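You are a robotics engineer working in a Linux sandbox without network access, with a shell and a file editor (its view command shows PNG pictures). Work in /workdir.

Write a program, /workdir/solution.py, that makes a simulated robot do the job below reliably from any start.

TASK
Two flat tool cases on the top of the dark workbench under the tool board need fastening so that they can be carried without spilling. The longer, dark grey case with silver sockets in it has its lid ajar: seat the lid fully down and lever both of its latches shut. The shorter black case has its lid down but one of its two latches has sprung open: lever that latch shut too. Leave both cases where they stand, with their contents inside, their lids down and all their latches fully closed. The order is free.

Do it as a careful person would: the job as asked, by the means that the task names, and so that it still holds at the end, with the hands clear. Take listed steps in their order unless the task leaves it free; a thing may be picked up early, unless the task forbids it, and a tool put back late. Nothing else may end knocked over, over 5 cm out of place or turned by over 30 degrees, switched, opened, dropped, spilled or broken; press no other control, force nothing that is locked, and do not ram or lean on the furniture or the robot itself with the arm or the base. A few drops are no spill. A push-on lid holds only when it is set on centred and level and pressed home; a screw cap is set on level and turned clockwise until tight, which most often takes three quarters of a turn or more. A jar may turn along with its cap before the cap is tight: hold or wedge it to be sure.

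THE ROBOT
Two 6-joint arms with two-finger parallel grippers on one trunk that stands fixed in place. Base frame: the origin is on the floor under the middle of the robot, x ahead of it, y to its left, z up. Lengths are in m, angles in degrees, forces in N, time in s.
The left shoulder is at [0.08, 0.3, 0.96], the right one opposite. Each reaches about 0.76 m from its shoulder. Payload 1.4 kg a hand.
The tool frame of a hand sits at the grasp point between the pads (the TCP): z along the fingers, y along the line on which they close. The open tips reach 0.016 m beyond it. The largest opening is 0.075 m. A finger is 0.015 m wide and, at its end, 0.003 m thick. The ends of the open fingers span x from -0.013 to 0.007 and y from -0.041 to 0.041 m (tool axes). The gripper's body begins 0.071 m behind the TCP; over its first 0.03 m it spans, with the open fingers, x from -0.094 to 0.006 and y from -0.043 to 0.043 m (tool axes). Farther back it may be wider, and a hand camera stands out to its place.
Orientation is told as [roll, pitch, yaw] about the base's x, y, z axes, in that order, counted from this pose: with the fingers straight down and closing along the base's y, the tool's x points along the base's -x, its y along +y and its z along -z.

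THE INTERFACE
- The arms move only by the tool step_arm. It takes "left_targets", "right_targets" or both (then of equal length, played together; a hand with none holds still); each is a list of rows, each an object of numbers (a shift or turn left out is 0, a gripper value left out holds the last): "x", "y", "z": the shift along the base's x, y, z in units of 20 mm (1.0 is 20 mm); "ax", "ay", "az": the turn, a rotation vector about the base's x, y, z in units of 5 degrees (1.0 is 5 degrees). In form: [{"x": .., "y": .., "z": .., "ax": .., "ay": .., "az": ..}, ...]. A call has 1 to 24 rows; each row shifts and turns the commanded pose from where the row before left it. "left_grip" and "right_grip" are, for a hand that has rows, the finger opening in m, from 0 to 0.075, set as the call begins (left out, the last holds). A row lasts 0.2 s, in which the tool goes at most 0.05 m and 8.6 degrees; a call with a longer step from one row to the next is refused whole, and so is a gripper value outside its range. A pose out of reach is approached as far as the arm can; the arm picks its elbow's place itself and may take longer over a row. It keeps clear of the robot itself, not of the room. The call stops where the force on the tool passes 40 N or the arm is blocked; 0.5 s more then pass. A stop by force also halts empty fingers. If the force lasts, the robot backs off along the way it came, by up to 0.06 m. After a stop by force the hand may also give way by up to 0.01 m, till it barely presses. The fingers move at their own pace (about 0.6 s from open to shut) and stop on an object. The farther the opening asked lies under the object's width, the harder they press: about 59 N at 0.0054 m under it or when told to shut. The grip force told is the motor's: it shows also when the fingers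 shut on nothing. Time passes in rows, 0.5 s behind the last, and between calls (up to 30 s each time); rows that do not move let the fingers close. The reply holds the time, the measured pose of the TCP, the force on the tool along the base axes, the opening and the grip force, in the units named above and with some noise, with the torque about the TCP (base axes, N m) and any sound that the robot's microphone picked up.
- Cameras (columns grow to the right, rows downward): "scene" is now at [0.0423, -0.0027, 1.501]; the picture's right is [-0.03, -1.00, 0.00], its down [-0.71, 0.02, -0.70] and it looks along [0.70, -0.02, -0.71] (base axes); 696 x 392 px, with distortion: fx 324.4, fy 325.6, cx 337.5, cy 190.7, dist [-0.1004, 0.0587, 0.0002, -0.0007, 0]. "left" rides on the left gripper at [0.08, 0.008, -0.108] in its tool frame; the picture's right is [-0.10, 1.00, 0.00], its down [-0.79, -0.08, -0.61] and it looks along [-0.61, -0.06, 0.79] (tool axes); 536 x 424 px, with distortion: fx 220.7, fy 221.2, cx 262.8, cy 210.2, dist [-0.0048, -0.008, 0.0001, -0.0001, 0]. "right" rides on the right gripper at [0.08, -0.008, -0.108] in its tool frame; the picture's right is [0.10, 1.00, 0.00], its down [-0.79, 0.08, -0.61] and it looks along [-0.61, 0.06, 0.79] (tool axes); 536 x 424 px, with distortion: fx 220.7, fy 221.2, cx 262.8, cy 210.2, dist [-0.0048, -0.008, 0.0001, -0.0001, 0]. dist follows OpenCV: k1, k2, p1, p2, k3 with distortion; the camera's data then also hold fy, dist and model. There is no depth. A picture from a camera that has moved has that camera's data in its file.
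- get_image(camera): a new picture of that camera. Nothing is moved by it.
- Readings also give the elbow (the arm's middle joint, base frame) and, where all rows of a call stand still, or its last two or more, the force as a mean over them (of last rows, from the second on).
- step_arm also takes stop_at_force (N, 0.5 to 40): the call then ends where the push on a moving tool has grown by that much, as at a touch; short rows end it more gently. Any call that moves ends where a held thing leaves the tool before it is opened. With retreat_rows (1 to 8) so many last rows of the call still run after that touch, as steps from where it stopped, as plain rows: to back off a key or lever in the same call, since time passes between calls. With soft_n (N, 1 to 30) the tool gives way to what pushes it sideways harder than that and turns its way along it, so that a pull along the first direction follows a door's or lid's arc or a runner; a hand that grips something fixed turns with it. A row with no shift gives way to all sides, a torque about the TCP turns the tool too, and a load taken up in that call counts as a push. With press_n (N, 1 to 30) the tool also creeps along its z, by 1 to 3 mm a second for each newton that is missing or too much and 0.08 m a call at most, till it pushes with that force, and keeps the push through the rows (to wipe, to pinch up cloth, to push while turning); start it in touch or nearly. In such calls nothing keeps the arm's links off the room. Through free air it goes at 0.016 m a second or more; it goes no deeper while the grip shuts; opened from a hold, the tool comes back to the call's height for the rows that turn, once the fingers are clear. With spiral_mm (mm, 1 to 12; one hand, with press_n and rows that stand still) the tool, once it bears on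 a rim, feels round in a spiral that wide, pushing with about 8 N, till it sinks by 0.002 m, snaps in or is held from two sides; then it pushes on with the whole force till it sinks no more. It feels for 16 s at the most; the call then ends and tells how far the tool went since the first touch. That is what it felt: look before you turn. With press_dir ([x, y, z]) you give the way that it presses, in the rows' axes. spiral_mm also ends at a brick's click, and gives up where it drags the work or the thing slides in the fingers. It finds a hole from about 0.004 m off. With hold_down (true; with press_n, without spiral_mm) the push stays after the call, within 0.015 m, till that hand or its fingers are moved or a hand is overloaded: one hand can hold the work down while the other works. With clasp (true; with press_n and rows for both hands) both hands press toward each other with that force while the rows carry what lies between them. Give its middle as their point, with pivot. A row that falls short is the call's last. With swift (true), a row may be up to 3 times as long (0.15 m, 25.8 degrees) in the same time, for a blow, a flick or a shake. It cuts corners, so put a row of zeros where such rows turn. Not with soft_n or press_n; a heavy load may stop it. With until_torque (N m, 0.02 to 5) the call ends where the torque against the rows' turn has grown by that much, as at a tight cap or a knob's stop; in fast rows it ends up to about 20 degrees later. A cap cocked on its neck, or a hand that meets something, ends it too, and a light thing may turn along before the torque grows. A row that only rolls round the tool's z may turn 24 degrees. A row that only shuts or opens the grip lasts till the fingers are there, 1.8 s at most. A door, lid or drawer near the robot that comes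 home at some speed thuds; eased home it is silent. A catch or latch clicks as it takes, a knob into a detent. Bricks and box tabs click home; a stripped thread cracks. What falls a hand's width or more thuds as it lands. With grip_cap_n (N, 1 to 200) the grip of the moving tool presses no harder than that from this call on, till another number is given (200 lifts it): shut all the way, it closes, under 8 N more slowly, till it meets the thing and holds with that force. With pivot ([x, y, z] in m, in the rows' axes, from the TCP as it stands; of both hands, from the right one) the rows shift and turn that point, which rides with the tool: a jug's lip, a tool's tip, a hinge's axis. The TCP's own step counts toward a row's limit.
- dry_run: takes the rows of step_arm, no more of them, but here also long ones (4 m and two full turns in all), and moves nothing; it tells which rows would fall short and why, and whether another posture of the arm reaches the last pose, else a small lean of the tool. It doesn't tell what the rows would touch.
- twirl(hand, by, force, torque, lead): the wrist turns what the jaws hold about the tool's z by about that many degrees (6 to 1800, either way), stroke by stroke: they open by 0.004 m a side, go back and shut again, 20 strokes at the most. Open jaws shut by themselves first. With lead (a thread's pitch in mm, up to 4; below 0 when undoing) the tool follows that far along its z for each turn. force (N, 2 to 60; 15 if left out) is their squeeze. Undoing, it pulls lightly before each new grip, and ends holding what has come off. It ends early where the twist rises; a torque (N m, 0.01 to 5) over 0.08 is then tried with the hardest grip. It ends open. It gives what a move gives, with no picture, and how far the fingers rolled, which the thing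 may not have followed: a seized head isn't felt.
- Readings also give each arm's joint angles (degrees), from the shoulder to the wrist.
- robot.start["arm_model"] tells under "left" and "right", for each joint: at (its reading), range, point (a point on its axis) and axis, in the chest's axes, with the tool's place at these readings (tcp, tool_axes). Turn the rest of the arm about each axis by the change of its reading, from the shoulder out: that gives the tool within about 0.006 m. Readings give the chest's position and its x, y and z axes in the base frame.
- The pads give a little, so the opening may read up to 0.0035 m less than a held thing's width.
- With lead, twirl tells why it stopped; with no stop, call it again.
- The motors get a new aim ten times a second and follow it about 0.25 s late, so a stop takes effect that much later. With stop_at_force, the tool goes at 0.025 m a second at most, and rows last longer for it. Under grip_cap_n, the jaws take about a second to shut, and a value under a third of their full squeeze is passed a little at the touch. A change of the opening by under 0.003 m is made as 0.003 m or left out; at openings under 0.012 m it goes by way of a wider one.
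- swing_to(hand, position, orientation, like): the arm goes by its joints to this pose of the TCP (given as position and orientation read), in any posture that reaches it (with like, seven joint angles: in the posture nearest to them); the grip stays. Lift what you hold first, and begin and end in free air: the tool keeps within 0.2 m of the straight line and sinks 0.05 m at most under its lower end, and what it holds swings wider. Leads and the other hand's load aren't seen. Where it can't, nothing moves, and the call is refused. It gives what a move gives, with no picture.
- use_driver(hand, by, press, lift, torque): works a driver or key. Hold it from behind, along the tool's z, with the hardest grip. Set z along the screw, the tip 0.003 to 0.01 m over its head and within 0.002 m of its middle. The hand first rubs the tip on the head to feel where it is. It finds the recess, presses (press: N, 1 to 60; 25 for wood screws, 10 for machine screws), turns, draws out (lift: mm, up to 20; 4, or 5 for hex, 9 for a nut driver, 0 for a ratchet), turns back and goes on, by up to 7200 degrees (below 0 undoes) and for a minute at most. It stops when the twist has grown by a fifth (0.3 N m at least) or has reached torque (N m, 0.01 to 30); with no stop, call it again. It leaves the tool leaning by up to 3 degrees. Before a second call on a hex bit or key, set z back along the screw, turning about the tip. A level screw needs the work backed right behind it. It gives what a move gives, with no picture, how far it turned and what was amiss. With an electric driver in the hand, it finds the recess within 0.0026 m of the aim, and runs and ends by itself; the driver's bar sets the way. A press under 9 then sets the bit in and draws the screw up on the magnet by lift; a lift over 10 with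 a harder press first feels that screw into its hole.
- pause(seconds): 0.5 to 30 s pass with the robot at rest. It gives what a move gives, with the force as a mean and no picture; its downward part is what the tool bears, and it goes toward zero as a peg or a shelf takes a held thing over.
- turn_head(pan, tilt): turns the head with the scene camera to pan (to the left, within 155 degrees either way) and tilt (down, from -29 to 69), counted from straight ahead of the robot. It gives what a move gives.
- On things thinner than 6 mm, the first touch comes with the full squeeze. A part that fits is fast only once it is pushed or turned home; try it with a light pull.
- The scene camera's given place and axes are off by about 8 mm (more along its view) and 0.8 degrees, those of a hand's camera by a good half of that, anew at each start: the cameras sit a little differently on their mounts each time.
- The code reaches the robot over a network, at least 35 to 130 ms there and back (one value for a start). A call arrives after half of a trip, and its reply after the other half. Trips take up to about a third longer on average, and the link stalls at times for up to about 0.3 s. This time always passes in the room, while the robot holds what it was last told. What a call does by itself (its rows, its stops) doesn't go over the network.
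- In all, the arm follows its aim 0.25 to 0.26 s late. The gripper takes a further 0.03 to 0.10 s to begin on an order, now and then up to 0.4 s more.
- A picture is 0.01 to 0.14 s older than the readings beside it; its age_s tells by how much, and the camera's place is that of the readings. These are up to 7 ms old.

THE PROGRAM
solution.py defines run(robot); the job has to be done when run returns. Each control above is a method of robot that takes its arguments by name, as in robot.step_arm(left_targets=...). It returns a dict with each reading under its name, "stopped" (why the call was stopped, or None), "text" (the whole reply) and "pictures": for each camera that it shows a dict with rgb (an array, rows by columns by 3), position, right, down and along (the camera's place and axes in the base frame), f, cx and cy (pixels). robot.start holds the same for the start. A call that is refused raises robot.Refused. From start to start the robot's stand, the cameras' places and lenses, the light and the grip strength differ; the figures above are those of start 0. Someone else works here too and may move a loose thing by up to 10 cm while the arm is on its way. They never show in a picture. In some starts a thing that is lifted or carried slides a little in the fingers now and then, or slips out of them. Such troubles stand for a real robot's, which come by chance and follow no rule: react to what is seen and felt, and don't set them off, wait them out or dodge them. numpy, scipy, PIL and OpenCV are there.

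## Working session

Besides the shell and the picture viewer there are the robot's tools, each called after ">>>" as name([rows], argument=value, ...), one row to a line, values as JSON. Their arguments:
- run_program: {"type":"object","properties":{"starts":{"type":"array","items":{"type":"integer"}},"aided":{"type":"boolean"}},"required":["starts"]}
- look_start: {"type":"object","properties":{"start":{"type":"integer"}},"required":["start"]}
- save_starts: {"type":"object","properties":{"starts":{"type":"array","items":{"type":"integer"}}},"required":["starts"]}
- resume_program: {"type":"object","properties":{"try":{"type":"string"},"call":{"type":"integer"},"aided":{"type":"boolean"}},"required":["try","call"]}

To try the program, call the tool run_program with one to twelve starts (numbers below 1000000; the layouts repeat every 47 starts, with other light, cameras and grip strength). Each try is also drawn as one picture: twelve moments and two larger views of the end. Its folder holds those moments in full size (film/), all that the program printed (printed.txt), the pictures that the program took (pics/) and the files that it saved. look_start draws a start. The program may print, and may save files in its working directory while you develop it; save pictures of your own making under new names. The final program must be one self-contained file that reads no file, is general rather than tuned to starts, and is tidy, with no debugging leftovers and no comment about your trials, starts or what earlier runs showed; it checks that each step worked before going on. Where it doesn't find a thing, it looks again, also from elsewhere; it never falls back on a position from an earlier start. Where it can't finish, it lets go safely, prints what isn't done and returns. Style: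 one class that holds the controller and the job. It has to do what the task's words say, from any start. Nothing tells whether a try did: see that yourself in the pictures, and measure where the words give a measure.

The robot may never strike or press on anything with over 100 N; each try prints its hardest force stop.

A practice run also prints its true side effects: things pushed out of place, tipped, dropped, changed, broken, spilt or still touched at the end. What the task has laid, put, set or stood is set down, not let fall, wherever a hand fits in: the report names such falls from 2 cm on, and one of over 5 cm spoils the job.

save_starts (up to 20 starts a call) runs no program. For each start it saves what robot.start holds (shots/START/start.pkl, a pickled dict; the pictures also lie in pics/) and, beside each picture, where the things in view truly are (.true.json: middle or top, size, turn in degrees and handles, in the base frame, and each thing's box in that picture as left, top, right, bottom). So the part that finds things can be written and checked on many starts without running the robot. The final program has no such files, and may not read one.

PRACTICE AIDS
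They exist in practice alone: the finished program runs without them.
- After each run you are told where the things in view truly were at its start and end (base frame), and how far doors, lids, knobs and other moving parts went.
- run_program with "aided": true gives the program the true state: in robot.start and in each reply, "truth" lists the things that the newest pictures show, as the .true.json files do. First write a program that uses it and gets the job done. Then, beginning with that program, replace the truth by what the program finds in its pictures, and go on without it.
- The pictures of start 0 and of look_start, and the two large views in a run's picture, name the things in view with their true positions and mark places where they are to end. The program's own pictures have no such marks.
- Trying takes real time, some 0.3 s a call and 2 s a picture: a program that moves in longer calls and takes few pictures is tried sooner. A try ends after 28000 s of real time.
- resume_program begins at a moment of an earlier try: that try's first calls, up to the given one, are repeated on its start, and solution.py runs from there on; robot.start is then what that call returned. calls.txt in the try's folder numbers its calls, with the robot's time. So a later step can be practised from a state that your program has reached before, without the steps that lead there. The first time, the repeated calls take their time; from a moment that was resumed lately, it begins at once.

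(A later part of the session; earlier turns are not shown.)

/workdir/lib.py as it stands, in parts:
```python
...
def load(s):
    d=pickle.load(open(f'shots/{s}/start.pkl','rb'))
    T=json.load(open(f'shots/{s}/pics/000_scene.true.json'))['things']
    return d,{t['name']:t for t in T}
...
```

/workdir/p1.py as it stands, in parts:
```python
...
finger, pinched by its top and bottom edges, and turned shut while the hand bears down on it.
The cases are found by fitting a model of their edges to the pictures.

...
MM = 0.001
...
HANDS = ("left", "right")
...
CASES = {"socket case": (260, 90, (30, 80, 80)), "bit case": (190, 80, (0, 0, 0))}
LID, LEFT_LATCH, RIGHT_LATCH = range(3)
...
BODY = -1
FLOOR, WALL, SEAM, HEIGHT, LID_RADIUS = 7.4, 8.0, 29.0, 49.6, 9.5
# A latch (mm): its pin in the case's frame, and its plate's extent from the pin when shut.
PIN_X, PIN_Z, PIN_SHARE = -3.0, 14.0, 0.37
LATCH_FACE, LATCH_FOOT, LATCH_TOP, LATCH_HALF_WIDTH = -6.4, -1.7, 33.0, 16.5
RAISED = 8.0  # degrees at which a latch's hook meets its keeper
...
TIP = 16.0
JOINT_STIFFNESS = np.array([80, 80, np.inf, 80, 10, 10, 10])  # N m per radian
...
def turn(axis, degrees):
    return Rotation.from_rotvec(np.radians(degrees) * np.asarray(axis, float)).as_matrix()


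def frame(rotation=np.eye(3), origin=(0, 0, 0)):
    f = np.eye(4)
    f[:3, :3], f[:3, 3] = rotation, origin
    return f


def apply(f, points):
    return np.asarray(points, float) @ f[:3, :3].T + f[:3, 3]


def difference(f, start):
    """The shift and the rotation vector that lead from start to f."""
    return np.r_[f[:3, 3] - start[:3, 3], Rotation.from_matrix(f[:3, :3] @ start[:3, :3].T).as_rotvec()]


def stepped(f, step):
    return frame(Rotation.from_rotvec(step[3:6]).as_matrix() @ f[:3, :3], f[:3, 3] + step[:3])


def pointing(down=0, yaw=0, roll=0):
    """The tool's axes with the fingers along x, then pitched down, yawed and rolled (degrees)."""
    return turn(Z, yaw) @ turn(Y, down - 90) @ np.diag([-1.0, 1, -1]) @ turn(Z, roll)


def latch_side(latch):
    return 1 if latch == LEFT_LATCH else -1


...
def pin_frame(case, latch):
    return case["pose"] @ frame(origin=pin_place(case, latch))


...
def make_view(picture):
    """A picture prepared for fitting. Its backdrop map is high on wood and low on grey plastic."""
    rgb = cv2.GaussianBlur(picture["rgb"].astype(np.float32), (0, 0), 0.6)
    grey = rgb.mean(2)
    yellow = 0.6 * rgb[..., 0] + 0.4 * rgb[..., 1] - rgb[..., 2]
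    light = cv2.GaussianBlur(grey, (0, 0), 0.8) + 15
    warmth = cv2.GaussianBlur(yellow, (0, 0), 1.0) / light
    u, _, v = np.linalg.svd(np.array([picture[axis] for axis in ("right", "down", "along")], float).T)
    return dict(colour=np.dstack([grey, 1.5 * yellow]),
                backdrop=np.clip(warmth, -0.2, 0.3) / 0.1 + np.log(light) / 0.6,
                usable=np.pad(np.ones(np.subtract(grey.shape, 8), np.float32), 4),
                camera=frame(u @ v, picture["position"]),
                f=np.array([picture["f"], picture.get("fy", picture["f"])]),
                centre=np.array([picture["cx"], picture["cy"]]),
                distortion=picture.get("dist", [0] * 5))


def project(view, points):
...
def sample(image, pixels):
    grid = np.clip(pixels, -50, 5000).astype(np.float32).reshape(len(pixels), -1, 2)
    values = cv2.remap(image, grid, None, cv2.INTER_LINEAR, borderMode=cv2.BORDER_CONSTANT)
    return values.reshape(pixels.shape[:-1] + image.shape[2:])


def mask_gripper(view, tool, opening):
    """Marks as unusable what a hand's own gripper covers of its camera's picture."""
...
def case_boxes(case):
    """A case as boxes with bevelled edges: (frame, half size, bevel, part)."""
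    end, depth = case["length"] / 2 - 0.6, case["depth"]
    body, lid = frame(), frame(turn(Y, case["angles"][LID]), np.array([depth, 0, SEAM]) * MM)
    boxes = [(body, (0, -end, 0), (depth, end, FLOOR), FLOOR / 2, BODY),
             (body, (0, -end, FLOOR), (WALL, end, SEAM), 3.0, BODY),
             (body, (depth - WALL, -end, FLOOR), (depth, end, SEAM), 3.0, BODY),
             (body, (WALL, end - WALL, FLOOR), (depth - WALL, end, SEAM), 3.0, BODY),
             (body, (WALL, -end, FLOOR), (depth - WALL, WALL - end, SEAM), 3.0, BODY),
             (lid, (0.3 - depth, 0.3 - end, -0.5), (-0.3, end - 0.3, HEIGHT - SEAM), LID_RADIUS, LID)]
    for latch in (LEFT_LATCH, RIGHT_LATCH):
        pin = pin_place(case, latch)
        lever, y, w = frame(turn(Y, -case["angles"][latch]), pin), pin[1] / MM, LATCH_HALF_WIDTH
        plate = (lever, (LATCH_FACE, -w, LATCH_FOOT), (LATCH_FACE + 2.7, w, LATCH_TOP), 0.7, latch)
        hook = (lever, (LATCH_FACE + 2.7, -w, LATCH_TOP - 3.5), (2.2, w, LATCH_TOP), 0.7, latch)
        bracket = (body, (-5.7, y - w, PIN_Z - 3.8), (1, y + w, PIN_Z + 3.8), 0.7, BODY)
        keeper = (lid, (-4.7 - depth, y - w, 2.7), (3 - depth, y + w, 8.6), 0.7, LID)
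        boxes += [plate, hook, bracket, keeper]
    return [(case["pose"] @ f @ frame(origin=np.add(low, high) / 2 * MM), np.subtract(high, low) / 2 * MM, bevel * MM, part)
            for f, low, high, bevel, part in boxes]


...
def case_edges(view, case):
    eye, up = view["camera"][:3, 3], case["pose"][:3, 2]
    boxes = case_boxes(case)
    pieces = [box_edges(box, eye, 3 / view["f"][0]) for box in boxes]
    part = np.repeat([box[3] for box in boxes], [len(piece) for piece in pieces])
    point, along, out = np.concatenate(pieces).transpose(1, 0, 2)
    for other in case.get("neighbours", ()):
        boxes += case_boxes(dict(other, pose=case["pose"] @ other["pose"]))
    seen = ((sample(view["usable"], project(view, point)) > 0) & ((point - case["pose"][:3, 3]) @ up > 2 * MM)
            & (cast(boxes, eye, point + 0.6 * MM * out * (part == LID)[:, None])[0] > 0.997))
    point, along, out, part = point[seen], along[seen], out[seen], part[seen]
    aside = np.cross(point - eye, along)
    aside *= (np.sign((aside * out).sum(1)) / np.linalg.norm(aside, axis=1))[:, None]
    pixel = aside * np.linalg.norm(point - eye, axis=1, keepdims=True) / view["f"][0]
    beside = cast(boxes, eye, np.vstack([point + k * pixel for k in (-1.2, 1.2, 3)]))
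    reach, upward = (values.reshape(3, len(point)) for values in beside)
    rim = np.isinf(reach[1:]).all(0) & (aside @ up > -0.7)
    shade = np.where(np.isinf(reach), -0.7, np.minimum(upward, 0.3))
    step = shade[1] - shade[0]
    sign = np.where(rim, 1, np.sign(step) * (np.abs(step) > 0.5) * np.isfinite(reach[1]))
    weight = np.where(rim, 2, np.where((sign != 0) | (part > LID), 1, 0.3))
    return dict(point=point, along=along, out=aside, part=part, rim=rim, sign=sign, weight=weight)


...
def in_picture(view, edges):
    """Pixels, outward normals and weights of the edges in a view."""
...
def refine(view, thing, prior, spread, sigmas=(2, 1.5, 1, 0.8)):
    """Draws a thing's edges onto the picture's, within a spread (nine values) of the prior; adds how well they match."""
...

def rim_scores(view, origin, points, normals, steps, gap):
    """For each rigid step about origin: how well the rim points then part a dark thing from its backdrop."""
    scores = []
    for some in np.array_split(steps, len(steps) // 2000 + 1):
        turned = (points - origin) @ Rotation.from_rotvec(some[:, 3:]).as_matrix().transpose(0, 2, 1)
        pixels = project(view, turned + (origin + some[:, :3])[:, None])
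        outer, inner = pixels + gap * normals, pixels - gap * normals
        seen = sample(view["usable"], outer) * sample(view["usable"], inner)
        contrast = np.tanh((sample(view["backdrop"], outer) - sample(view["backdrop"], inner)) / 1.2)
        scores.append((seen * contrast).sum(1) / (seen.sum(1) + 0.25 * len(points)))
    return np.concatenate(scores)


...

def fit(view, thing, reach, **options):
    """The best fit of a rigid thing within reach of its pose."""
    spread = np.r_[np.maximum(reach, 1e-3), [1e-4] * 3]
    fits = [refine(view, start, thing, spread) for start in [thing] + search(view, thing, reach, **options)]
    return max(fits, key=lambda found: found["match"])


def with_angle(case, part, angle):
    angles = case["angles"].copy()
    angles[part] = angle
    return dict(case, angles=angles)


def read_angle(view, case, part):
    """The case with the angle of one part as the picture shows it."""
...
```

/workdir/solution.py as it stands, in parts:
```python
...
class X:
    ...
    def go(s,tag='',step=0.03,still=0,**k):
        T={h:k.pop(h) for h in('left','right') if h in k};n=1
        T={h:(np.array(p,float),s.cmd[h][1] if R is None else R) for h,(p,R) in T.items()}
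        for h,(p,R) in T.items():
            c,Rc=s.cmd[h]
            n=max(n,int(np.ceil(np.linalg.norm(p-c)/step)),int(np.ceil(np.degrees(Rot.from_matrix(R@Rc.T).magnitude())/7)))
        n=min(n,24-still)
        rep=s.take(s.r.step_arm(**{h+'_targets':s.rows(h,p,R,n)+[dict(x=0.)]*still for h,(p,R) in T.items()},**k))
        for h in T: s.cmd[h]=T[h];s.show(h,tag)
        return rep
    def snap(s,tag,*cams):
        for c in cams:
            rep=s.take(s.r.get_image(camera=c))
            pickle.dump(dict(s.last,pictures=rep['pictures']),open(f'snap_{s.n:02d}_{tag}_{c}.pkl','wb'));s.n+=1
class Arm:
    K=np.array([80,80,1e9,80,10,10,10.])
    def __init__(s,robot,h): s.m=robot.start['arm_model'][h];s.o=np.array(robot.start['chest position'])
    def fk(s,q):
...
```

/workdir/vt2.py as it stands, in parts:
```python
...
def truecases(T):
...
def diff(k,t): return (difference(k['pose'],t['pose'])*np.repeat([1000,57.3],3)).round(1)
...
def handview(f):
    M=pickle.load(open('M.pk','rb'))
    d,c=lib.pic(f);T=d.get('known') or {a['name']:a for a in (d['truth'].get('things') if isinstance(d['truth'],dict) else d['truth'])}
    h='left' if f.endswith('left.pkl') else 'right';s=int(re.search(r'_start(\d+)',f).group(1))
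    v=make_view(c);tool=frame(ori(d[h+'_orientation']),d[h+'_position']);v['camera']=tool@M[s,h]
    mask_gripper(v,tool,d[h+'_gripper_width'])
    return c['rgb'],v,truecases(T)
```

View /workdir/v/a.png

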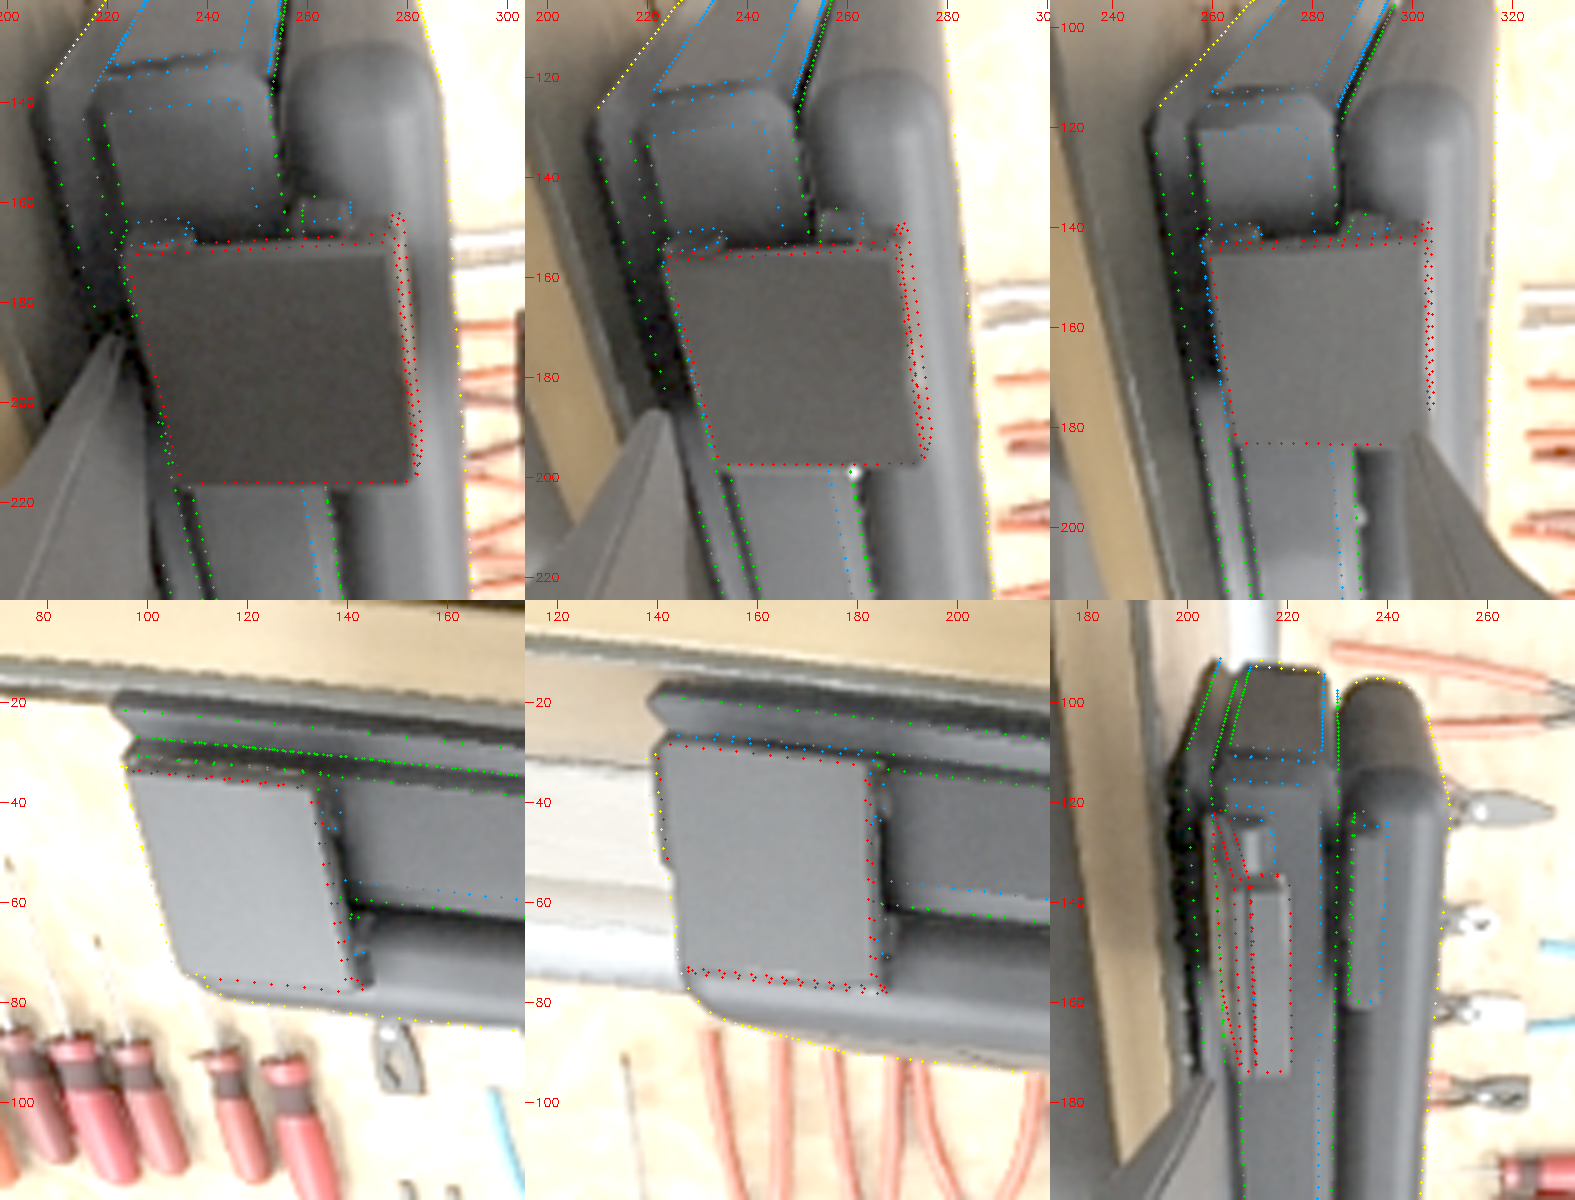

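```bash
cd /workdir && python - <<'EOF'
s=open('p1.py').read()
s=s.replace("= 7.4, 8.0, 29.0, 49.6, 9.5","= 7.4, 6.3, 29.0, 49.5, 9.2").replace("= -6.4, -1.7, 33.0, 16.5","= -5.9, -1.9, 29.2, 16.5")
s=s.replace('case["length"] / 2 - 0.6','case["length"] / 2 - 0.9').replace("(0.3 - depth, 0.3 - end, -0.5), (-0.3, end - 0.3, HEIGHT - SEAM)","(-depth, 0.4 - end, -0.4), (0, end - 0.4, HEIGHT - SEAM)")
s=s.replace("LATCH_FACE + 2.7","LATCH_FACE + 2.6").replace("LATCH_TOP - 3.5), (2.2,","LATCH_TOP - 3), (2.6,")
s=s.replace("(-5.7, y - w, PIN_Z - 3.8), (1, y + w, PIN_Z + 3.8)","(-5.9, y - w, PIN_Z - 4), (1, y + w, PIN_Z + 4)").replace("(-4.7 - depth, y - w, 2.7), (3 - depth, y + w, 8.6)","(-4.8 - depth, y - w, 2.5), (3 - depth, y + w, 8.5)")
s=s.replace("""    weight = np.where(rim, 2, np.where((sign != 0) | (part > LID), 1, 0.3))
""","""    weight = np.where(rim, 2, np.where((sign != 0) | (part > LID), 1, 0.3))
    weight *= np.where((part <= LID) & (np.abs(along @ case["pose"][:3, 1]) > 0.95), 0.5, 1)
""")
a=s.index("def rim_scores");b=s.index("def fit(")
s=s[:a]+'''def contrast_scores(view, origin, edges, steps, gap):
    """For each rigid step about origin: how well the picture's shades then differ across the edges."""
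    rim, sign, normals = edges["rim"], edges["sign"], edges["normal"]
    weight = edges["weight"] * np.where(rim, 1, min(1, (1.5 / gap) ** 2))
    scores = []
    for some in np.array_split(steps, len(steps) // 2000 + 1):
        turned = (edges["point"] - origin) @ Rotation.from_rotvec(some[:, 3:]).as_matrix().transpose(0, 2, 1)
        pixels = project(view, turned + (origin + some[:, :3])[:, None])
        outer, inner = (sample(view["shades"], pixels + way * gap * normals) for way in (1, -1))
        seen = sample(view["usable"], pixels) * weight
        step = np.tanh(np.where(rim, (outer - inner)[..., 0] / 1.2, (outer - inner)[..., 1] / 0.25))
        scores.append((seen * np.where(sign == 0, np.abs(step), sign * step)).sum(1) / (seen.sum(1) + 0.25 * weight.sum()))
    return np.concatenate(scores)


def search(view, thing, reach, count=4000, keep=3, gap=5.0):
    """The thing at those poses within reach (six half ranges) where its edges fit best."""
    edges = thing["edges"](view, thing)
    if edges["rim"].sum() < 15:
        return []
    _, edges["normal"], edges["weight"] = in_picture(view, edges)

    def some_of(weight, number):
        chosen = np.searchsorted(np.cumsum(weight) / weight.sum(), (np.arange(number) + 0.5) / number)
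        return dict({key: values[chosen] for key, values in edges.items()}, weight=np.ones(number))

    rim, every, origin = some_of(edges["weight"] * edges["rim"], 60), some_of(edges["weight"], 160), thing["pose"][:3, 3]
    random = np.random.default_rng(0)
    steps = random.uniform(-1, 1, (count, 6)) * reach
    scores = contrast_scores(view, origin, rim, steps, gap)
    cell = np.minimum(reach, np.repeat([0.02, 0.12], 3))
    found = []
    for _ in range(keep):
        best, covariance = steps[np.argmax(scores)], np.diag(cell ** 2 / 4)
        scores[(np.abs(steps - best) <= cell / 2)[:, :3].all(1)] = -1
        for narrower in np.geomspace(gap, 1.2, 6):
            near = random.multivariate_normal(best, covariance, 400)
            score = contrast_scores(view, origin, every, near, narrower) - 0.01 * ((near / (reach + 1e-9)) ** 2).sum(1)
            elite = near[np.argsort(-score)[:30]]
            best, covariance = elite.mean(0), 1.5 * np.cov(elite.T)
        found.append(dict(thing, pose=stepped(thing["pose"], best), contrast=score.max()))
    return found


'''+s[b:]
s=s.replace("""backdrop=np.clip(warmth, -0.2, 0.3) / 0.1 + np.log(light) / 0.6,""","""shades=np.dstack([np.clip(warmth, -0.2, 0.3) / 0.1 + np.log(light) / 0.6, np.log(grey + 15)]),""")
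s=s.replace("Its backdrop map is high on wood and low on grey plastic.","Its first shade is high on wood and low on grey plastic, its second is brightness.")
open('p1.py','w').write(s)
EOF
cat > t_f.py <<'EOF'
from vt2 import *
import time
fs=sorted(glob.glob('runs/026_start[01]/snap_*_[ABCEFGHI]_*[tt].pkl'))+['runs/021_start0/snap_01_straddle_left.pkl','runs/014_start0/snap_00_a_left.pkl','runs/023_start0/snap_00_after_left.pkl']
for f in fs:
    rgb,v,(S,B)=handview(f);t=B if re.search('_[ABCDK]_right',f) else S;t0=time.time()
    k=fit(v,t,np.r_[.02,.02,.035,.07,.07,.07]);t1=time.time()
    p=2 if re.search('_[GHI]_',f) else 1
    k2=read_angle(v,k,p)
    print(f[5:-4],diff(k,t),'%.2f'%k['match'],t['angles'][p],k2['angles'][p].round(1),'%.1f %.1f'%(t1-t0,time.time()-t1))
EOF
python t_f.py
```

```text
026_start0/snap_02_A_left [-4.9 -1.9 22.5 -2.8 -2.6  0.4] 0.73 80.0 79.9 0.6 0.6
026_start0/snap_03_A_right [-3.7  1.8  6.4  1.3 -2.4  0.8] 0.68 80.0 79.7 0.5 0.5
026_start0/snap_04_B_left [-8.  -2.5 18.4 -2.9 -2.3 -0.4] 0.73 80.0 81.0 0.6 0.7
026_start0/snap_05_B_right [-4.3 -0.4  8.9  1.3 -1.9 -0.3] 0.70 80.0 80.4 0.5 0.6
026_start0/snap_06_C_right [-8.6 -0.4  7.5  1.4 -2.5 -0.6] 0.66 80.0 79.7 0.6 0.6
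026_start0/snap_10_E_left [-7.7 -4.  18.5 -2.9 -2.3 -0.1] 0.75 80.0 80.6 0.6 0.6
026_start0/snap_11_F_left [-10.9   1.6  16.6  -2.5  -2.5  -0.6] 0.72 80.0 80.5 0.6 0.6
026_start0/snap_12_G_right [-3.9 -0.2 12.   1.9 -1.6 -0.7] 0.64 80.0 79.9 0.6 0.6
026_start0/snap_13_H_right [-5.1 -1.4 11.2  1.9 -1.  -0.2] 0.58 80.0 79.5 0.5 0.6
026_start0/snap_14_I_right [-6.4 -4.5 11.4  1.9 -1.5 -0. ] 0.65 80.0 80.2 0.5 0.6
026_start1/snap_02_A_left [  9.2   1.7 -21.2  -0.8   2.7   1.2] 0.67 80.0 79.9 0.6 0.6
026_start1/snap_03_A_right [  9.1   2.7 -22.    0.1   1.4   2.4] 0.72 80.0 79.7 0.5 0.5
026_start1/snap_04_B_left [ 10.8   2.  -21.3  -0.1   2.5   1.1] 0.65 80.0 -1.9 0.6 0.7
026_start1/snap_05_B_right [ 11.3   3.3 -21.1   0.4   1.8   1.6] 0.72 80.0 80.2 0.5 0.5
026_start1/snap_06_C_right [ 13.9   2.9 -19.5   0.5   1.7   1.1] 0.67 80.0 80.7 0.5 0.5
026_start1/snap_10_E_left [ -1.4   5.9 -17.8  -0.6  -3.   -0.6] 0.52 80.0 75.5 0.5 0.6
026_start1/snap_11_F_left [ 10.6   3.5 -19.4  -0.5   3.    0.2] 0.74 80.0 80.2 0.5 0.6
026_start1/snap_12_G_right [  5.6   2.  -18.2  -0.2   1.3   0.4] 0.68 80.0 79.7 0.5 0.6
026_start1/snap_13_H_right [-28.   -3.6  -4.6   1.3  -2.2  -0.8] 0.40 80.0 82.1 0.5 0.5
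026_start1/snap_14_I_right [ 11.9  -0.1 -14.2  -0.2   1.7   1.1] 0.75 80.0 80.4 0.5 0.5
021_start0/snap_01_straddle_left [-9.4  3.1 14.7 -2.6 -2.3 -0.6] 0.60 8.3 9.5 0.5 0.6
014_start0/snap_00_a_left [-9.3  2.  17.  -2.7 -2.2 -0.4] 0.63 8.3 9.4 0.5 0.6
023_start0/snap_00_after_left [-8.3 -1.2 18.1 -2.7 -2.2  0.1] 0.65 0.0 3.1 0.5 0.5
```

```bash
cd /workdir && cat > p2.py <<'EOF'


def reach_of(x, y, z, degrees):
    """Half ranges for a search: shifts in mm, and turns in degrees (one value, or about x, y and z)."""
    return np.r_[np.array([x, y, z]) * MM, np.radians(degrees) * np.ones(3)]


# ---------------------------------------------------------------- the controller and the job

class Setback(Exception):
    """A step did not work; the hand is withdrawn and the step is tried anew."""


class CaseFastener:
    WIDE_OPEN = 0.075
    STRADDLE = 0.048     # the opening that goes round a raised latch
    NOSE_UP = 6.0        # degrees by which the fingers point up as they go round it
    LEAN = 0.075         # how far under the hand its aim lies while it bears down on a latch
    SHUT = (2.5, 5.0, 5.0)  # the largest angles that read as shut: lid, latches
    TRIES = 4

    def __init__(self, robot):
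        self.robot = robot
        self.now = dict(robot.start)
        self.aim = {hand: self.pose(hand) for hand in HANDS}
        self.mount = {}
        self.cases = {}
        self.at_work = None

    # ------------------------------------------------------------ moving

    def call(self, control, **arguments):
        reply = getattr(self.robot, control)(**arguments)
        self.now.update(reply)
        return reply

    def pose(self, hand):
        rotation = Rotation.from_euler("xyz", self.now[f"{hand}_orientation"], degrees=True).as_matrix()
        return frame(rotation @ pointing(down=90), self.now[f"{hand}_position"])

    def opening(self, hand):
        return self.now[f"{hand}_gripper_width"]

    def move(self, hand, aim, stride=0.03, wait=0, grip=None):
        """Leads the hand's aim along a straight line; returns what the robot told on the way."""
        way = difference(aim, self.aim[hand])
        count = int(max(np.linalg.norm(way[:3]) / stride, np.linalg.norm(way[3:]) / np.radians(7))) + 1
        row = dict(zip(("x", "y", "z", "ax", "ay", "az"), map(float, way / count / np.repeat([0.02, np.radians(5)], 3))))
        rows = [row] * count + [{"x": 0.0}] * wait
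        told = ""
        for first in range(0, len(rows), 24):
            arguments = {f"{hand}_targets": rows[first:first + 24]}
            if grip is not None:
                arguments[f"{hand}_grip"] = grip
            reply = self.call("step_arm", **arguments)
            told += reply["text"]
            if reply["stopped"]:
                self.aim[hand] = self.pose(hand)
                raise Setback(f"the {hand} arm was stopped: {reply['stopped']}")
        self.aim[hand] = aim
        return told

    def steer(self, hand, goal, within=(2, 2, 3), stride=0.02, tries=4, grip=None):
        """Brings the hand itself to the goal, though its soft joints leave it off its aim.

        within gives the tolerances in mm; with an infinite one for z, height and pitch are left alone.
        """
        tolerance = np.r_[np.array(within) * MM, [np.radians(1.5) if np.isfinite(within[2]) else np.inf] * 3]
        for attempt in range(tries):
            error = difference(goal, self.pose(hand)) * np.isfinite(tolerance)
            if (np.abs(error) < tolerance).all() and (attempt or grip is None):
                return
            self.move(hand, stepped(self.aim[hand], error * (0.8 if attempt else 1)), stride, grip=grip)

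    def park(self, hand):
        """Takes the hand back, level and clear of the bench and of the head's view."""
        side = 1 if hand == "left" else -1
        goal = frame(pointing(down=30), (0.38, side * 0.33, 1.05))
        here = self.pose(hand)
        self.move(hand, frame(here[:3, :3], here[:3, 3] - X * np.clip(here[0, 3] - goal[0, 3], 0, 0.1)))
        self.move(hand, goal, stride=0.04, grip=self.WIDE_OPEN)

    def bent(self, hand, point, force, torque, lean):
        """The aim that lies lean away and makes the arm's springy joints exert such a force at point, and such a torque."""
        model = self.robot.start["arm_model"][hand]
        link = frame(np.array(self.now["chest axes"]).T, self.now["chest position"])
        joints = []
        for at, centre, axis, angle in zip(model["at"], model["point"], model["axis"], self.now[f"{hand}_joint angles"]):
            joints.append((apply(link, centre), link[:3, :3] @ axis))
            link = link @ swing(centre, axis, angle - at)
        bends = np.array([axis @ (np.cross(point - centre, force) + torque) for centre, axis in joints]) / JOINT_STIFFNESS
        shift = sum(bend * np.cross(axis, point - centre) for bend, (centre, axis) in zip(bends, joints))
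        aim = self.pose(hand)
        for bend, (centre, axis) in reversed(list(zip(bends * lean / np.linalg.norm(shift), joints))):
            aim = swing(centre, axis, np.degrees(bend)) @ aim
        return aim

    # ------------------------------------------------------------ looking

    def view(self, camera):
        return make_view(self.call("get_image", camera=camera)["pictures"][camera])

    def find(self, view, name):
        """The case as the head's camera shows it, or None."""
        length, depth, angles = CASES[name]
        case = dict(length=length, depth=depth, angles=np.array(angles, float), edges=case_edges,
                    pose=frame(origin=(0.65, 0, 1.07)))
        others = [other for other_name, other in self.cases.items() if other_name != name]
        reach = reach_of(200, 450, 80, (0, 0, 15))
        if name in self.cases:
            case, reach = dict(self.cases[name], neighbours=()), reach_of(120, 120, 10, (0, 0, 15))
        elif others:
            case["pose"][2, 3], reach[2] = others[0]["pose"][2, 3], 0.02
        spread = np.r_[0.03, 0.03, reach[2] / 2, 0.02, 0.02, 0.1, [1e-4] * 3]
        fits = [refine(view, start, start, spread) for start in search(view, case, reach, count=40000, keep=8, gap=3.5)]
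        fits = [found for found in fits if found["match"] > 0.35 and not any(overlap(found, other) for other in others)]
        return max(fits, key=lambda found: found["match"] + found["contrast"], default=None)

    def locate(self, name):
        """Looks for the case with the head, turning it if need be."""
        for pan, tilt in ((None, None), (0, 38), (25, 38), (-25, 38)):
            if pan is not None:
                self.call("turn_head", pan=pan, tilt=tilt)
            case = self.find(self.view("scene"), name)
            if case:
                self.cases[name] = case
                return dict(case, neighbours=[dict(other, pose=np.linalg.inv(case["pose"]) @ other["pose"])
                                              for other in self.cases.values() if other is not case])
        raise Setback("it is not to be seen")

    def hand_view(self, hand):
        """A view from the hand. The first one shows, by the fingers, where the camera truly sits."""
        view, tool = self.view(hand), self.pose(hand)
        if hand not in self.mount:
            view["camera"] = np.linalg.inv(tool) @ view["camera"]
            gripper = dict(pose=frame(), angles=np.zeros(3), opening=self.opening(hand), edges=finger_edges)
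            gripper = fit(view, gripper, reach_of(12, 12, 12, 0.3), count=2500, gap=3)
            if gripper["match"] < 0.55:
                raise Setback(f"the {hand} camera does not show its fingers clearly")
            self.mount[hand] = np.linalg.inv(gripper["pose"]) @ view["camera"]
        view["camera"] = tool @ self.mount[hand]
        mask_gripper(view, tool, self.opening(hand))
        return view

    def look(self, hand, case, reach, parts=()):
        """The case as the hand sees it, with the angles of the given parts read anew."""
        view = self.hand_view(hand)
        case = fit(view, case, reach)
        for part in parts:
            case = read_angle(view, case, part)
        if case["match"] < 0.5:
            raise Setback(f"the {hand} hand does not see it clearly")
        return case

    def face(self, name, share, back=0.0):
        """Brings the nearer hand before the case, a share of its length left of its middle, and looks at all of it."""
        case = self.locate(name)
        spot = apply(case["pose"], [0, share * case["length"] * MM, 0])
        hand = self.at_work = "left" if spot[1] > 0.02 else "right"
        level = frame(turn(Z, heading(case)), spot)
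        self.steer(hand, level @ frame(pointing(down=5), (-0.125 - back, 0, 0.065)), (8, 8, 8), 0.04, grip=self.WIDE_OPEN)
        case = self.look(hand, case, reach_of(35, 35, 45, 4), (LID, LEFT_LATCH, RIGHT_LATCH))
        self.cases[name]["angles"] = case["angles"]
        return hand, case

    # ------------------------------------------------------------ the lid

    def press_lid(self, hand, case):
        """Presses the lid down with the shut fingers, following its front edge so that the case stays put."""
        side = 1 if hand == "left" else -1
        rotation = pointing(8, -20 * side, 90 * side)

        def above_edge(angle, height):
            edge = turn(Y, angle) @ [LID_RADIUS - case["depth"], 0, HEIGHT - SEAM - LID_RADIUS]
            tip = edge + [case["depth"] + 18, side * 0.17 * case["length"], SEAM + LID_RADIUS + height]
            return case["pose"] @ frame(rotation, tip * MM - rotation[:, 2] * TIP * MM)

        angle = case["angles"][LID]
        ready = above_edge(angle, 35)
        self.move(hand, stepped(ready, np.r_[-0.11 * case["pose"][:3, 0], np.zeros(3)]), grip=0.0)
        self.steer(hand, ready, (4, 6, 10))
        offset = difference(self.aim[hand], self.pose(hand)) * [1, 1, 0, 0, 0, 0]
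        for angle, height in ((angle, -5), (angle / 2, -10), (0, -15), (0, -60)):
            self.move(hand, stepped(above_edge(angle, height), offset), stride=0.004)
        self.move(hand, stepped(above_edge(0, 35), offset), stride=0.015)

    # ------------------------------------------------------------ a latch

    def fingertip_at(self, case, latch, x, z):
        """The hand's pose, its fingers one over the other, that puts the lower pad's tip at x, z (mm) from the pin."""
        rotation = pointing(-self.NOSE_UP, 0, 90 * latch_side(latch))
        tip = rotation[:, 2] * TIP * MM - turn(Y, -self.NOSE_UP) @ Z * self.STRADDLE / 2
        return pin_frame(case, latch) @ frame(rotation, np.array([x, 0, z]) * MM - tip)

    def fingertips(self, hand, case, latch):
        """Where the lower and the upper pad's tips are (mm from the pin)."""
        tool = np.linalg.inv(pin_frame(case, latch)) @ self.pose(hand)
        tips = apply(tool, [[0, side * self.opening(hand) / 2, TIP * MM] for side in (1, -1)]) / MM
        return tips[np.argsort(tips[:, 2])]

    def push_latch(self, hand, case, latch, extra):
        """Pushes the raised latch against its keeper, and the case by extra (mm) with it."""
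        self.steer(hand, self.fingertip_at(case, latch, -17, 14), (3, 3, 4), 0.008)
        self.steer(hand, self.fingertip_at(case, latch, -8.3 + extra, 16), (1, 3, np.inf), 0.004)
        pushed = max(self.fingertips(hand, case, latch)[0, 0] + 8.3, 0)
        centre = apply(case["pose"], [0, -latch_side(latch) * 0.26 * case["length"] * MM, 0])
        yaw = -latch_side(latch) * np.degrees(pushed / ((PIN_SHARE + 0.26) * case["length"]))
        case = with_angle(dict(case, pose=swing(centre, Z, yaw) @ case["pose"]), latch, RAISED)
        self.steer(hand, self.fingertip_at(case, latch, -16, -8), (2, 2, 6), 0.008, tries=2)
        case = self.look(hand, case, reach_of(5, 6, 6, 2), (latch,))
        if case["angles"][latch] > RAISED + 8:
            raise Setback("the latch did not come up")
        return case

    def raise_latch(self, hand, case, latch):
        """Swings the latch up with the lower finger."""
        self.steer(hand, self.fingertip_at(case, latch, -40, -18), (3, 3, 4))
        self.steer(hand, self.fingertip_at(case, latch, -21, -18), (2, 3, 5), 0.008)
        self.steer(hand, self.fingertip_at(case, latch, -21, 2), (2, 3, 5), 0.008, tries=2)

    def land(self, hand, case, latch):
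        """Lowers the lower finger onto the bench before the latch; tells whether there was bench to take it."""
        self.steer(hand, self.fingertip_at(case, latch, -9, -7), (1, 1.5, 4), 0.006)
        for _ in range(3):
            height = self.fingertips(hand, case, latch)[0, 2]
            self.move(hand, stepped(self.aim[hand], np.r_[-0.007 * Z, np.zeros(3)]), stride=0.004)
            if self.fingertips(hand, case, latch)[0, 2] < -14:
                return False
            if height < -8 and self.fingertips(hand, case, latch)[0, 2] > height - 1:
                break
        return True

    def straddle(self, hand, case, latch):
        """Slides the lower finger along the bench under the raised latch, the upper one over it."""
        for _ in range(3):
            self.steer(hand, self.fingertip_at(case, latch, 1.5, -10), (1, 2, np.inf), 0.003)
            case = self.look(hand, case, reach_of(4, 4, 5, 2))
            lower, upper = self.fingertips(hand, case, latch)
            if lower[2] > -3 or lower[2] < -15:
                break
            if -0.5 < lower[0] < 4 and abs(lower[1]) < 5:
                return case
        raise Setback("the fingers did not get round the latch")

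    def lever(self, hand, case, latch):
        """Pinches the latch and turns it about its pin, bearing down so that the case does not tip."""
        self.move(hand, frame(self.aim[hand][:3, :3], np.r_[self.aim[hand][:2, 3], self.pose(hand)[2, 3] - 0.004]), stride=0.008)
        self.move(hand, self.aim[hand], wait=6, grip=0.0)
        if not 0.027 < self.opening(hand) < 0.038:
            raise Setback("the fingers did not take the latch")
        pin, axis = pin_frame(case, latch)[:3, 3], case["pose"][:3, 1]
        pin_in_hand = apply(np.linalg.inv(self.pose(hand)), pin)
        told = self.move(hand, self.bent(hand, pin, -3.0 * Z, 1.5 * axis, self.LEAN), stride=0.008, wait=1)
        for _ in range(10):
            drift = apply(self.pose(hand), pin_in_hand) - pin
            if "click" in told or drift[2] > 0.008:
                break
            aim = stepped(swing(pin, axis, 2) @ self.aim[hand], np.r_[-0.8 * drift[:2], np.zeros(4)])
            told = self.move(hand, aim, stride=0.005, wait=1)
        return "click" in told

    def let_go(self, hand):
        """Takes the load off the hand, opens it a little and draws it straight back."""
        self.move(hand, self.pose(hand), stride=0.01)
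        if self.opening(hand) < 0.04:
            self.move(hand, self.aim[hand], wait=2, grip=0.043)
        self.move(hand, stepped(self.aim[hand], np.r_[-0.04 * self.pose(hand)[:3, 2] * [1, 1, 0], np.zeros(3)]), stride=0.008)

    def shut_latch(self, name, latch):
        hand, case = self.face(name, latch_side(latch) * PIN_SHARE)
        self.move(hand, self.fingertip_at(case, latch, -110, -10), stride=0.04, grip=self.STRADDLE)
        self.steer(hand, self.fingertip_at(case, latch, -55, -10), (4, 4, 5))
        case = self.look(hand, case, reach_of(6, 12, 12, 3))
        if case["angles"][latch] > RAISED + 8:
            self.raise_latch(hand, case, latch)
        for extra in (3, 5, 5, 5):
            case = self.push_latch(hand, case, latch, extra)
            if self.land(hand, case, latch):
                break
        else:
            raise Setback("there is no room on the bench before the latch")
        case = self.straddle(hand, case, latch)
        clicked = self.lever(hand, case, latch)
        self.let_go(hand)
        case = self.look(hand, with_angle(case, latch, 0 if clicked else RAISED), reach_of(8, 8, 8, 3), (latch,))
        self.cases[name]["angles"][latch] = case["angles"][latch]

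    # ------------------------------------------------------------ the job

    def open_parts(self, name):
        return [part for part in range(3) if self.cases[name]["angles"][part] > self.SHUT[part]]

    def attempt(self, name, step, *arguments):
        """Does one step and withdraws the hand; tells whether the step went through."""
        try:
            step(name, *arguments)
            return True
        except (Setback, self.robot.Refused) as setback:
            print(f"{name}: {setback}")
            if self.at_work:
                self.let_go(self.at_work)
            return False
        finally:
            if self.at_work:
                self.park(self.at_work)
                self.at_work = None

    def inspect(self, name):
        """Looks the case over, and presses its lid down if that stands open."""
        hand, case = self.face(name, 0.0)
        if LID in self.open_parts(name):
            self.press_lid(hand, case)
            self.cases[name]["angles"][LID] = 0
            return True

    def run(self):
        for hand in HANDS:
            self.park(hand)
        for name in CASES:
            self.attempt(name, self.locate)
        for name in CASES:
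            self.attempt(name, self.inspect)
            for latch in self.open_parts(name):
                self.attempt(name, self.shut_latch, latch)
            self.attempt(name, self.inspect)
            print(name, self.cases[name]["angles"])


def run(robot):
    CaseFastener(robot).run()
EOF
python - <<'EOF'
s=open('/workdir/p1.py').read()
s=s.replace('''def pointing(''','''def swing(centre, axis, degrees):
    """The turn about an axis through centre."""
    rotation = turn(axis, degrees)
    return frame(rotation, centre - rotation @ centre)


def pointing(''',1)
s=s.replace('''def latch_side(''','''def heading(case):
    return np.degrees(np.arctan2(case["pose"][1, 0], case["pose"][0, 0]))


def overlap(case, other):
    """Whether two cases would stand well inside each other."""
    x, y, _ = (np.linalg.inv(other["pose"]) @ case["pose"])[:3, 3] / MM
    return abs(x) < 0.7 * other["depth"] and abs(y) < 0.4 * (case["length"] + other["length"])


def latch_side(''',1)
open('/workdir/p1.py','w').write(s)
EOF
cat > dev.py <<'EOF'


import pickle as _pk, time as _time
np.set_printoptions(precision=1, suppress=True, linewidth=200, legacy='1.25')
class Dev(CaseFastener):
    known = {}
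    lines = []
    count = 0
    def log(s, *a):
        s.lines.append(' '.join(str(x) for x in a)); open('log.txt', 'a').write(s.lines[-1] + '\n')
    def state(s):
        o = ''
        for n, k in (('socket set case', 'S'), ('bit case', 'B')):
            T = s.known
            if n + ' lid' not in T: continue
            o += ' ' + k + '[' + ' '.join('%.1f' % T[n + m]['now'] if n + m in T else '-' for m in (' lid', ' left latch', ' right latch')) + ']'
            o += ' '.join('%d' % round(1000 * (T[n + m]['pivot'][0] - s.first.setdefault(n + m, T[n + m]['pivot'][0]))) for m in (' left latch', ' right latch') if n + m in T)
            if n in T: o += ' t%s' % T[n]['tilt']
        return o
    first = {}
    def call(s, control, **k):
        r = super().call(control, **k); s.count += 1
        t = r.get('truth')
        if t: s.known.update({a['name']: a for a in (t['things'] if isinstance(t, dict) else t)})
        if control == 'get_image': s.picture = r['pictures'][k['camera']]
        return r
    def move(s, hand, aim, *a, **k):
        import sys
        f = sys._getframe(1); who = f.f_code.co_name
        if who == 'steer': who = f.f_back.f_code.co_name + '*'
        try: return super().move(hand, aim, *a, **k)
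        finally:
            d = difference(s.pose(hand), aim) * np.repeat([1000, 57.3], 3)
            tip = s.fingertips(hand, *s.job)[0] if getattr(s, 'job', None) else s.pose(hand)[:3, 3] * 1000
            extra = [l for l in s.now['text'].split('\n') if not l.startswith(('left', 'right', 'time', 'chest', 'head'))]
            s.log('%3d %-12s' % (s.count, who), hand[0], tip, 'e', d[:3].round(), d[3:].round(), 'F', s.now[hand + '_contact_force'], 'T%.2f' % s.now[hand + '_torque'][1], 'w%.1f' % (1000 * s.opening(hand)), *extra, s.state())
    def fingertip_at(s, case, latch, x, z):
        s.job = (case, latch); return super().fingertip_at(case, latch, x, z)
    def park(s, hand):
        s.job = None; super().park(hand)
    def hand_view(s, hand):
        s.last_view = v = super().hand_view(hand); return v
    def look(s, hand, case, reach, parts=()):
        import sys
        who = sys._getframe(1).f_code.co_name; out = None; t0 = _time.process_time()
        try:
            out = super().look(hand, case, reach, parts); return out
        finally:
            strip = lambda c: c and {**c, 'edges': None, 'neighbours': [{**n, 'edges': None, 'neighbours': ()} for n in c.get('neighbours', ())]}
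            if hand in s.mount:
                _pk.dump(dict(picture=s.picture, camera=s.last_view['camera'], tool=s.pose(hand), opening=s.opening(hand), prior=strip(case), reach=reach, parts=parts, out=strip(out), known=dict(s.known), hand=hand), open('look_%03d_%s.pkl' % (s.count, who), 'wb'))
            if out:
                if getattr(s, 'job', None): s.job = (out, s.job[1])
                s.log('%3d LOOK' % s.count, who, 'match %.2f' % out['match'], 'moved', difference(out['pose'], case['pose']) * np.repeat([1000, 57.3], 3), 'angles', out['angles'], *(('tips', *s.fingertips(hand, *s.job)) if getattr(s, 'job', None) else ()), s.state())
            else: s.log('%3d LOOK' % s.count, who, 'FAILED')
    def locate(s, name):
        c = super().locate(name); s.log('%3d SCENE' % s.count, name, 'match %.2f %.2f' % (c['match'], c['contrast']), c['pose'][:3, 3] * 1000, '%.1f' % heading(c)); return c


def run(robot):
    Dev(robot).run()
EOF
cat p1.py p2.py dev.py > solution.py; python - <<'EOF'
import sys;sys.path.insert(0,'/workdir')
import solution as S,lib,vt2,numpy as np,time
class R: pass
for s in range(1,40,2):
    d,T=lib.load(s);r=R();r.start=d;c=S.CaseFastener(r);v=S.make_view(d['pictures']['scene']);tr=vt2.truecases(T);o=''
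    t0=time.time()
    for n,t in zip(S.CASES,tr):
        k=c.cases[n]=c.find(v,n);o+=' %s %.2f %.2f'%(vt2.diff(k,t) if t else None,k['match'],k['contrast'])
    print(s,o,'%.1f'%(time.time()-t0))
EOF
```

```text
1  [-0.8 -2.9 -6.9  0.4  0.4 -1. ] 0.57 0.43 [-12.6  -0.9  -3.    0.4   2.   -1.8] 0.59 0.53 1.6
3  [ 3.6  0.6 -0.3  0.8 -0.3  0.1] 0.58 0.54 [-13.7   7.3   9.2  -0.3   2.1  -4. ] 0.61 0.58 1.6
5  [ 8.1  1.9 -5.9  0.9  0.2 -0.2] 0.52 0.53 [-7.7  6.5  2.4  0.   2.2 -2.8] 0.59 0.58 1.7
7  [ 3.7 -3.8  3.6 -0.2 -0.7  0.5] 0.54 0.52 [-9.8  0.9 14.8 -0.1  1.3 -1.3] 0.63 0.56 1.7
9  [ 0.9  6.2  5.1  0.8 -0.   0.4] 0.50 0.54 [-11.3  13.4  13.2  -0.3   2.2  -3.2] 0.54 0.50 1.6
11  [-10.    9.2   0.8   0.4  -0.3  -0.1] 0.58 0.54 [-20.3  12.9   6.6  -0.1   1.8  -2.4] 0.60 0.60 1.6
13  [-1.3 -1.4 -6.8  0.8 -0.2  0.1] 0.52 0.40 [-21.    6.2   2.1  -0.1   2.1  -3.8] 0.60 0.58 1.6
15  [ 2.6  1.3 -2.6  0.9  0.2 -0.7] 0.53 0.53 [-10.6   4.9   1.5   0.3   1.6  -1.5] 0.63 0.56 1.6
17  [-2.2 -3.7  7.1  0.6 -0.1  0.1] 0.52 0.51 [-15.    1.6  13.2   0.5   1.9  -1.9] 0.63 0.55 1.7
19  [ 0.4 -6.6 -4.8  0.8 -0.4 -0.1] 0.54 0.54 [-12.9  -1.4   1.    0.5   2.   -2.2] 0.58 0.53 1.6
21  [  7.1   4.9 -16.1   0.6   0.3   0.8] 0.54 0.54 [-3.7  6.2 -6.7 -0.2  1.9 -0.4] 0.54 0.57 1.6
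23  [ 14.4   3.4 -12.8   0.7  -0.2  -0.1] 0.55 0.35 [-2.3  8.6 -3.8  0.   1.8 -3.2] 0.62 0.52 1.6
25  [-5.2 -1.   1.5  0.8 -0.3 -0.2] 0.53 0.53 [-22.1   3.2  10.9  -0.1   1.9  -2.4] 0.58 0.54 1.6
27  [-4.3 -4.1 -6.9  0.7  0.3  0.1] 0.52 0.41 [-15.6   0.1  -0.8   0.2   1.9  -1.3] 0.59 0.54 1.7
29  [17.7 15.8 -6.4  0.1 -0.5  0.9] 0.56 0.40 [ 5.6 19.8  4.5 -0.3  1.6 -1.2] 0.61 0.60 1.6
31  [ 5.6 -1.4  5.1 -0.  -0.7  0.9] 0.54 0.53 [-4.8  4.2 16.5 -0.5  1.7 -1.6] 0.60 0.56 1.6
33  [17.8 -3.8 -9.2  0.5 -0.1 -0.8] 0.47 0.35 [-0.8  2.   0.1  0.   2.1 -2.6] 0.59 0.51 1.5
35  [-11.7  -4.8   2.2   0.2   0.3  -0.4] 0.57 0.40 [-28.2  -0.6  12.3   0.2   2.3  -1.9] 0.64 0.57 1.6
37  [-9.9  4.7  3.   0.4 -0.   0.8] 0.56 0.48 [-23.6  11.   13.1  -0.3   1.8  -3.7] 0.61 0.56 1.5
39  [-12.8   8.6   6.5   0.4   0.1   0.9] 0.54 0.44 [-22.2  14.1  14.6  -0.1   2.1  -2.2] 0.61 0.56 1.5
```

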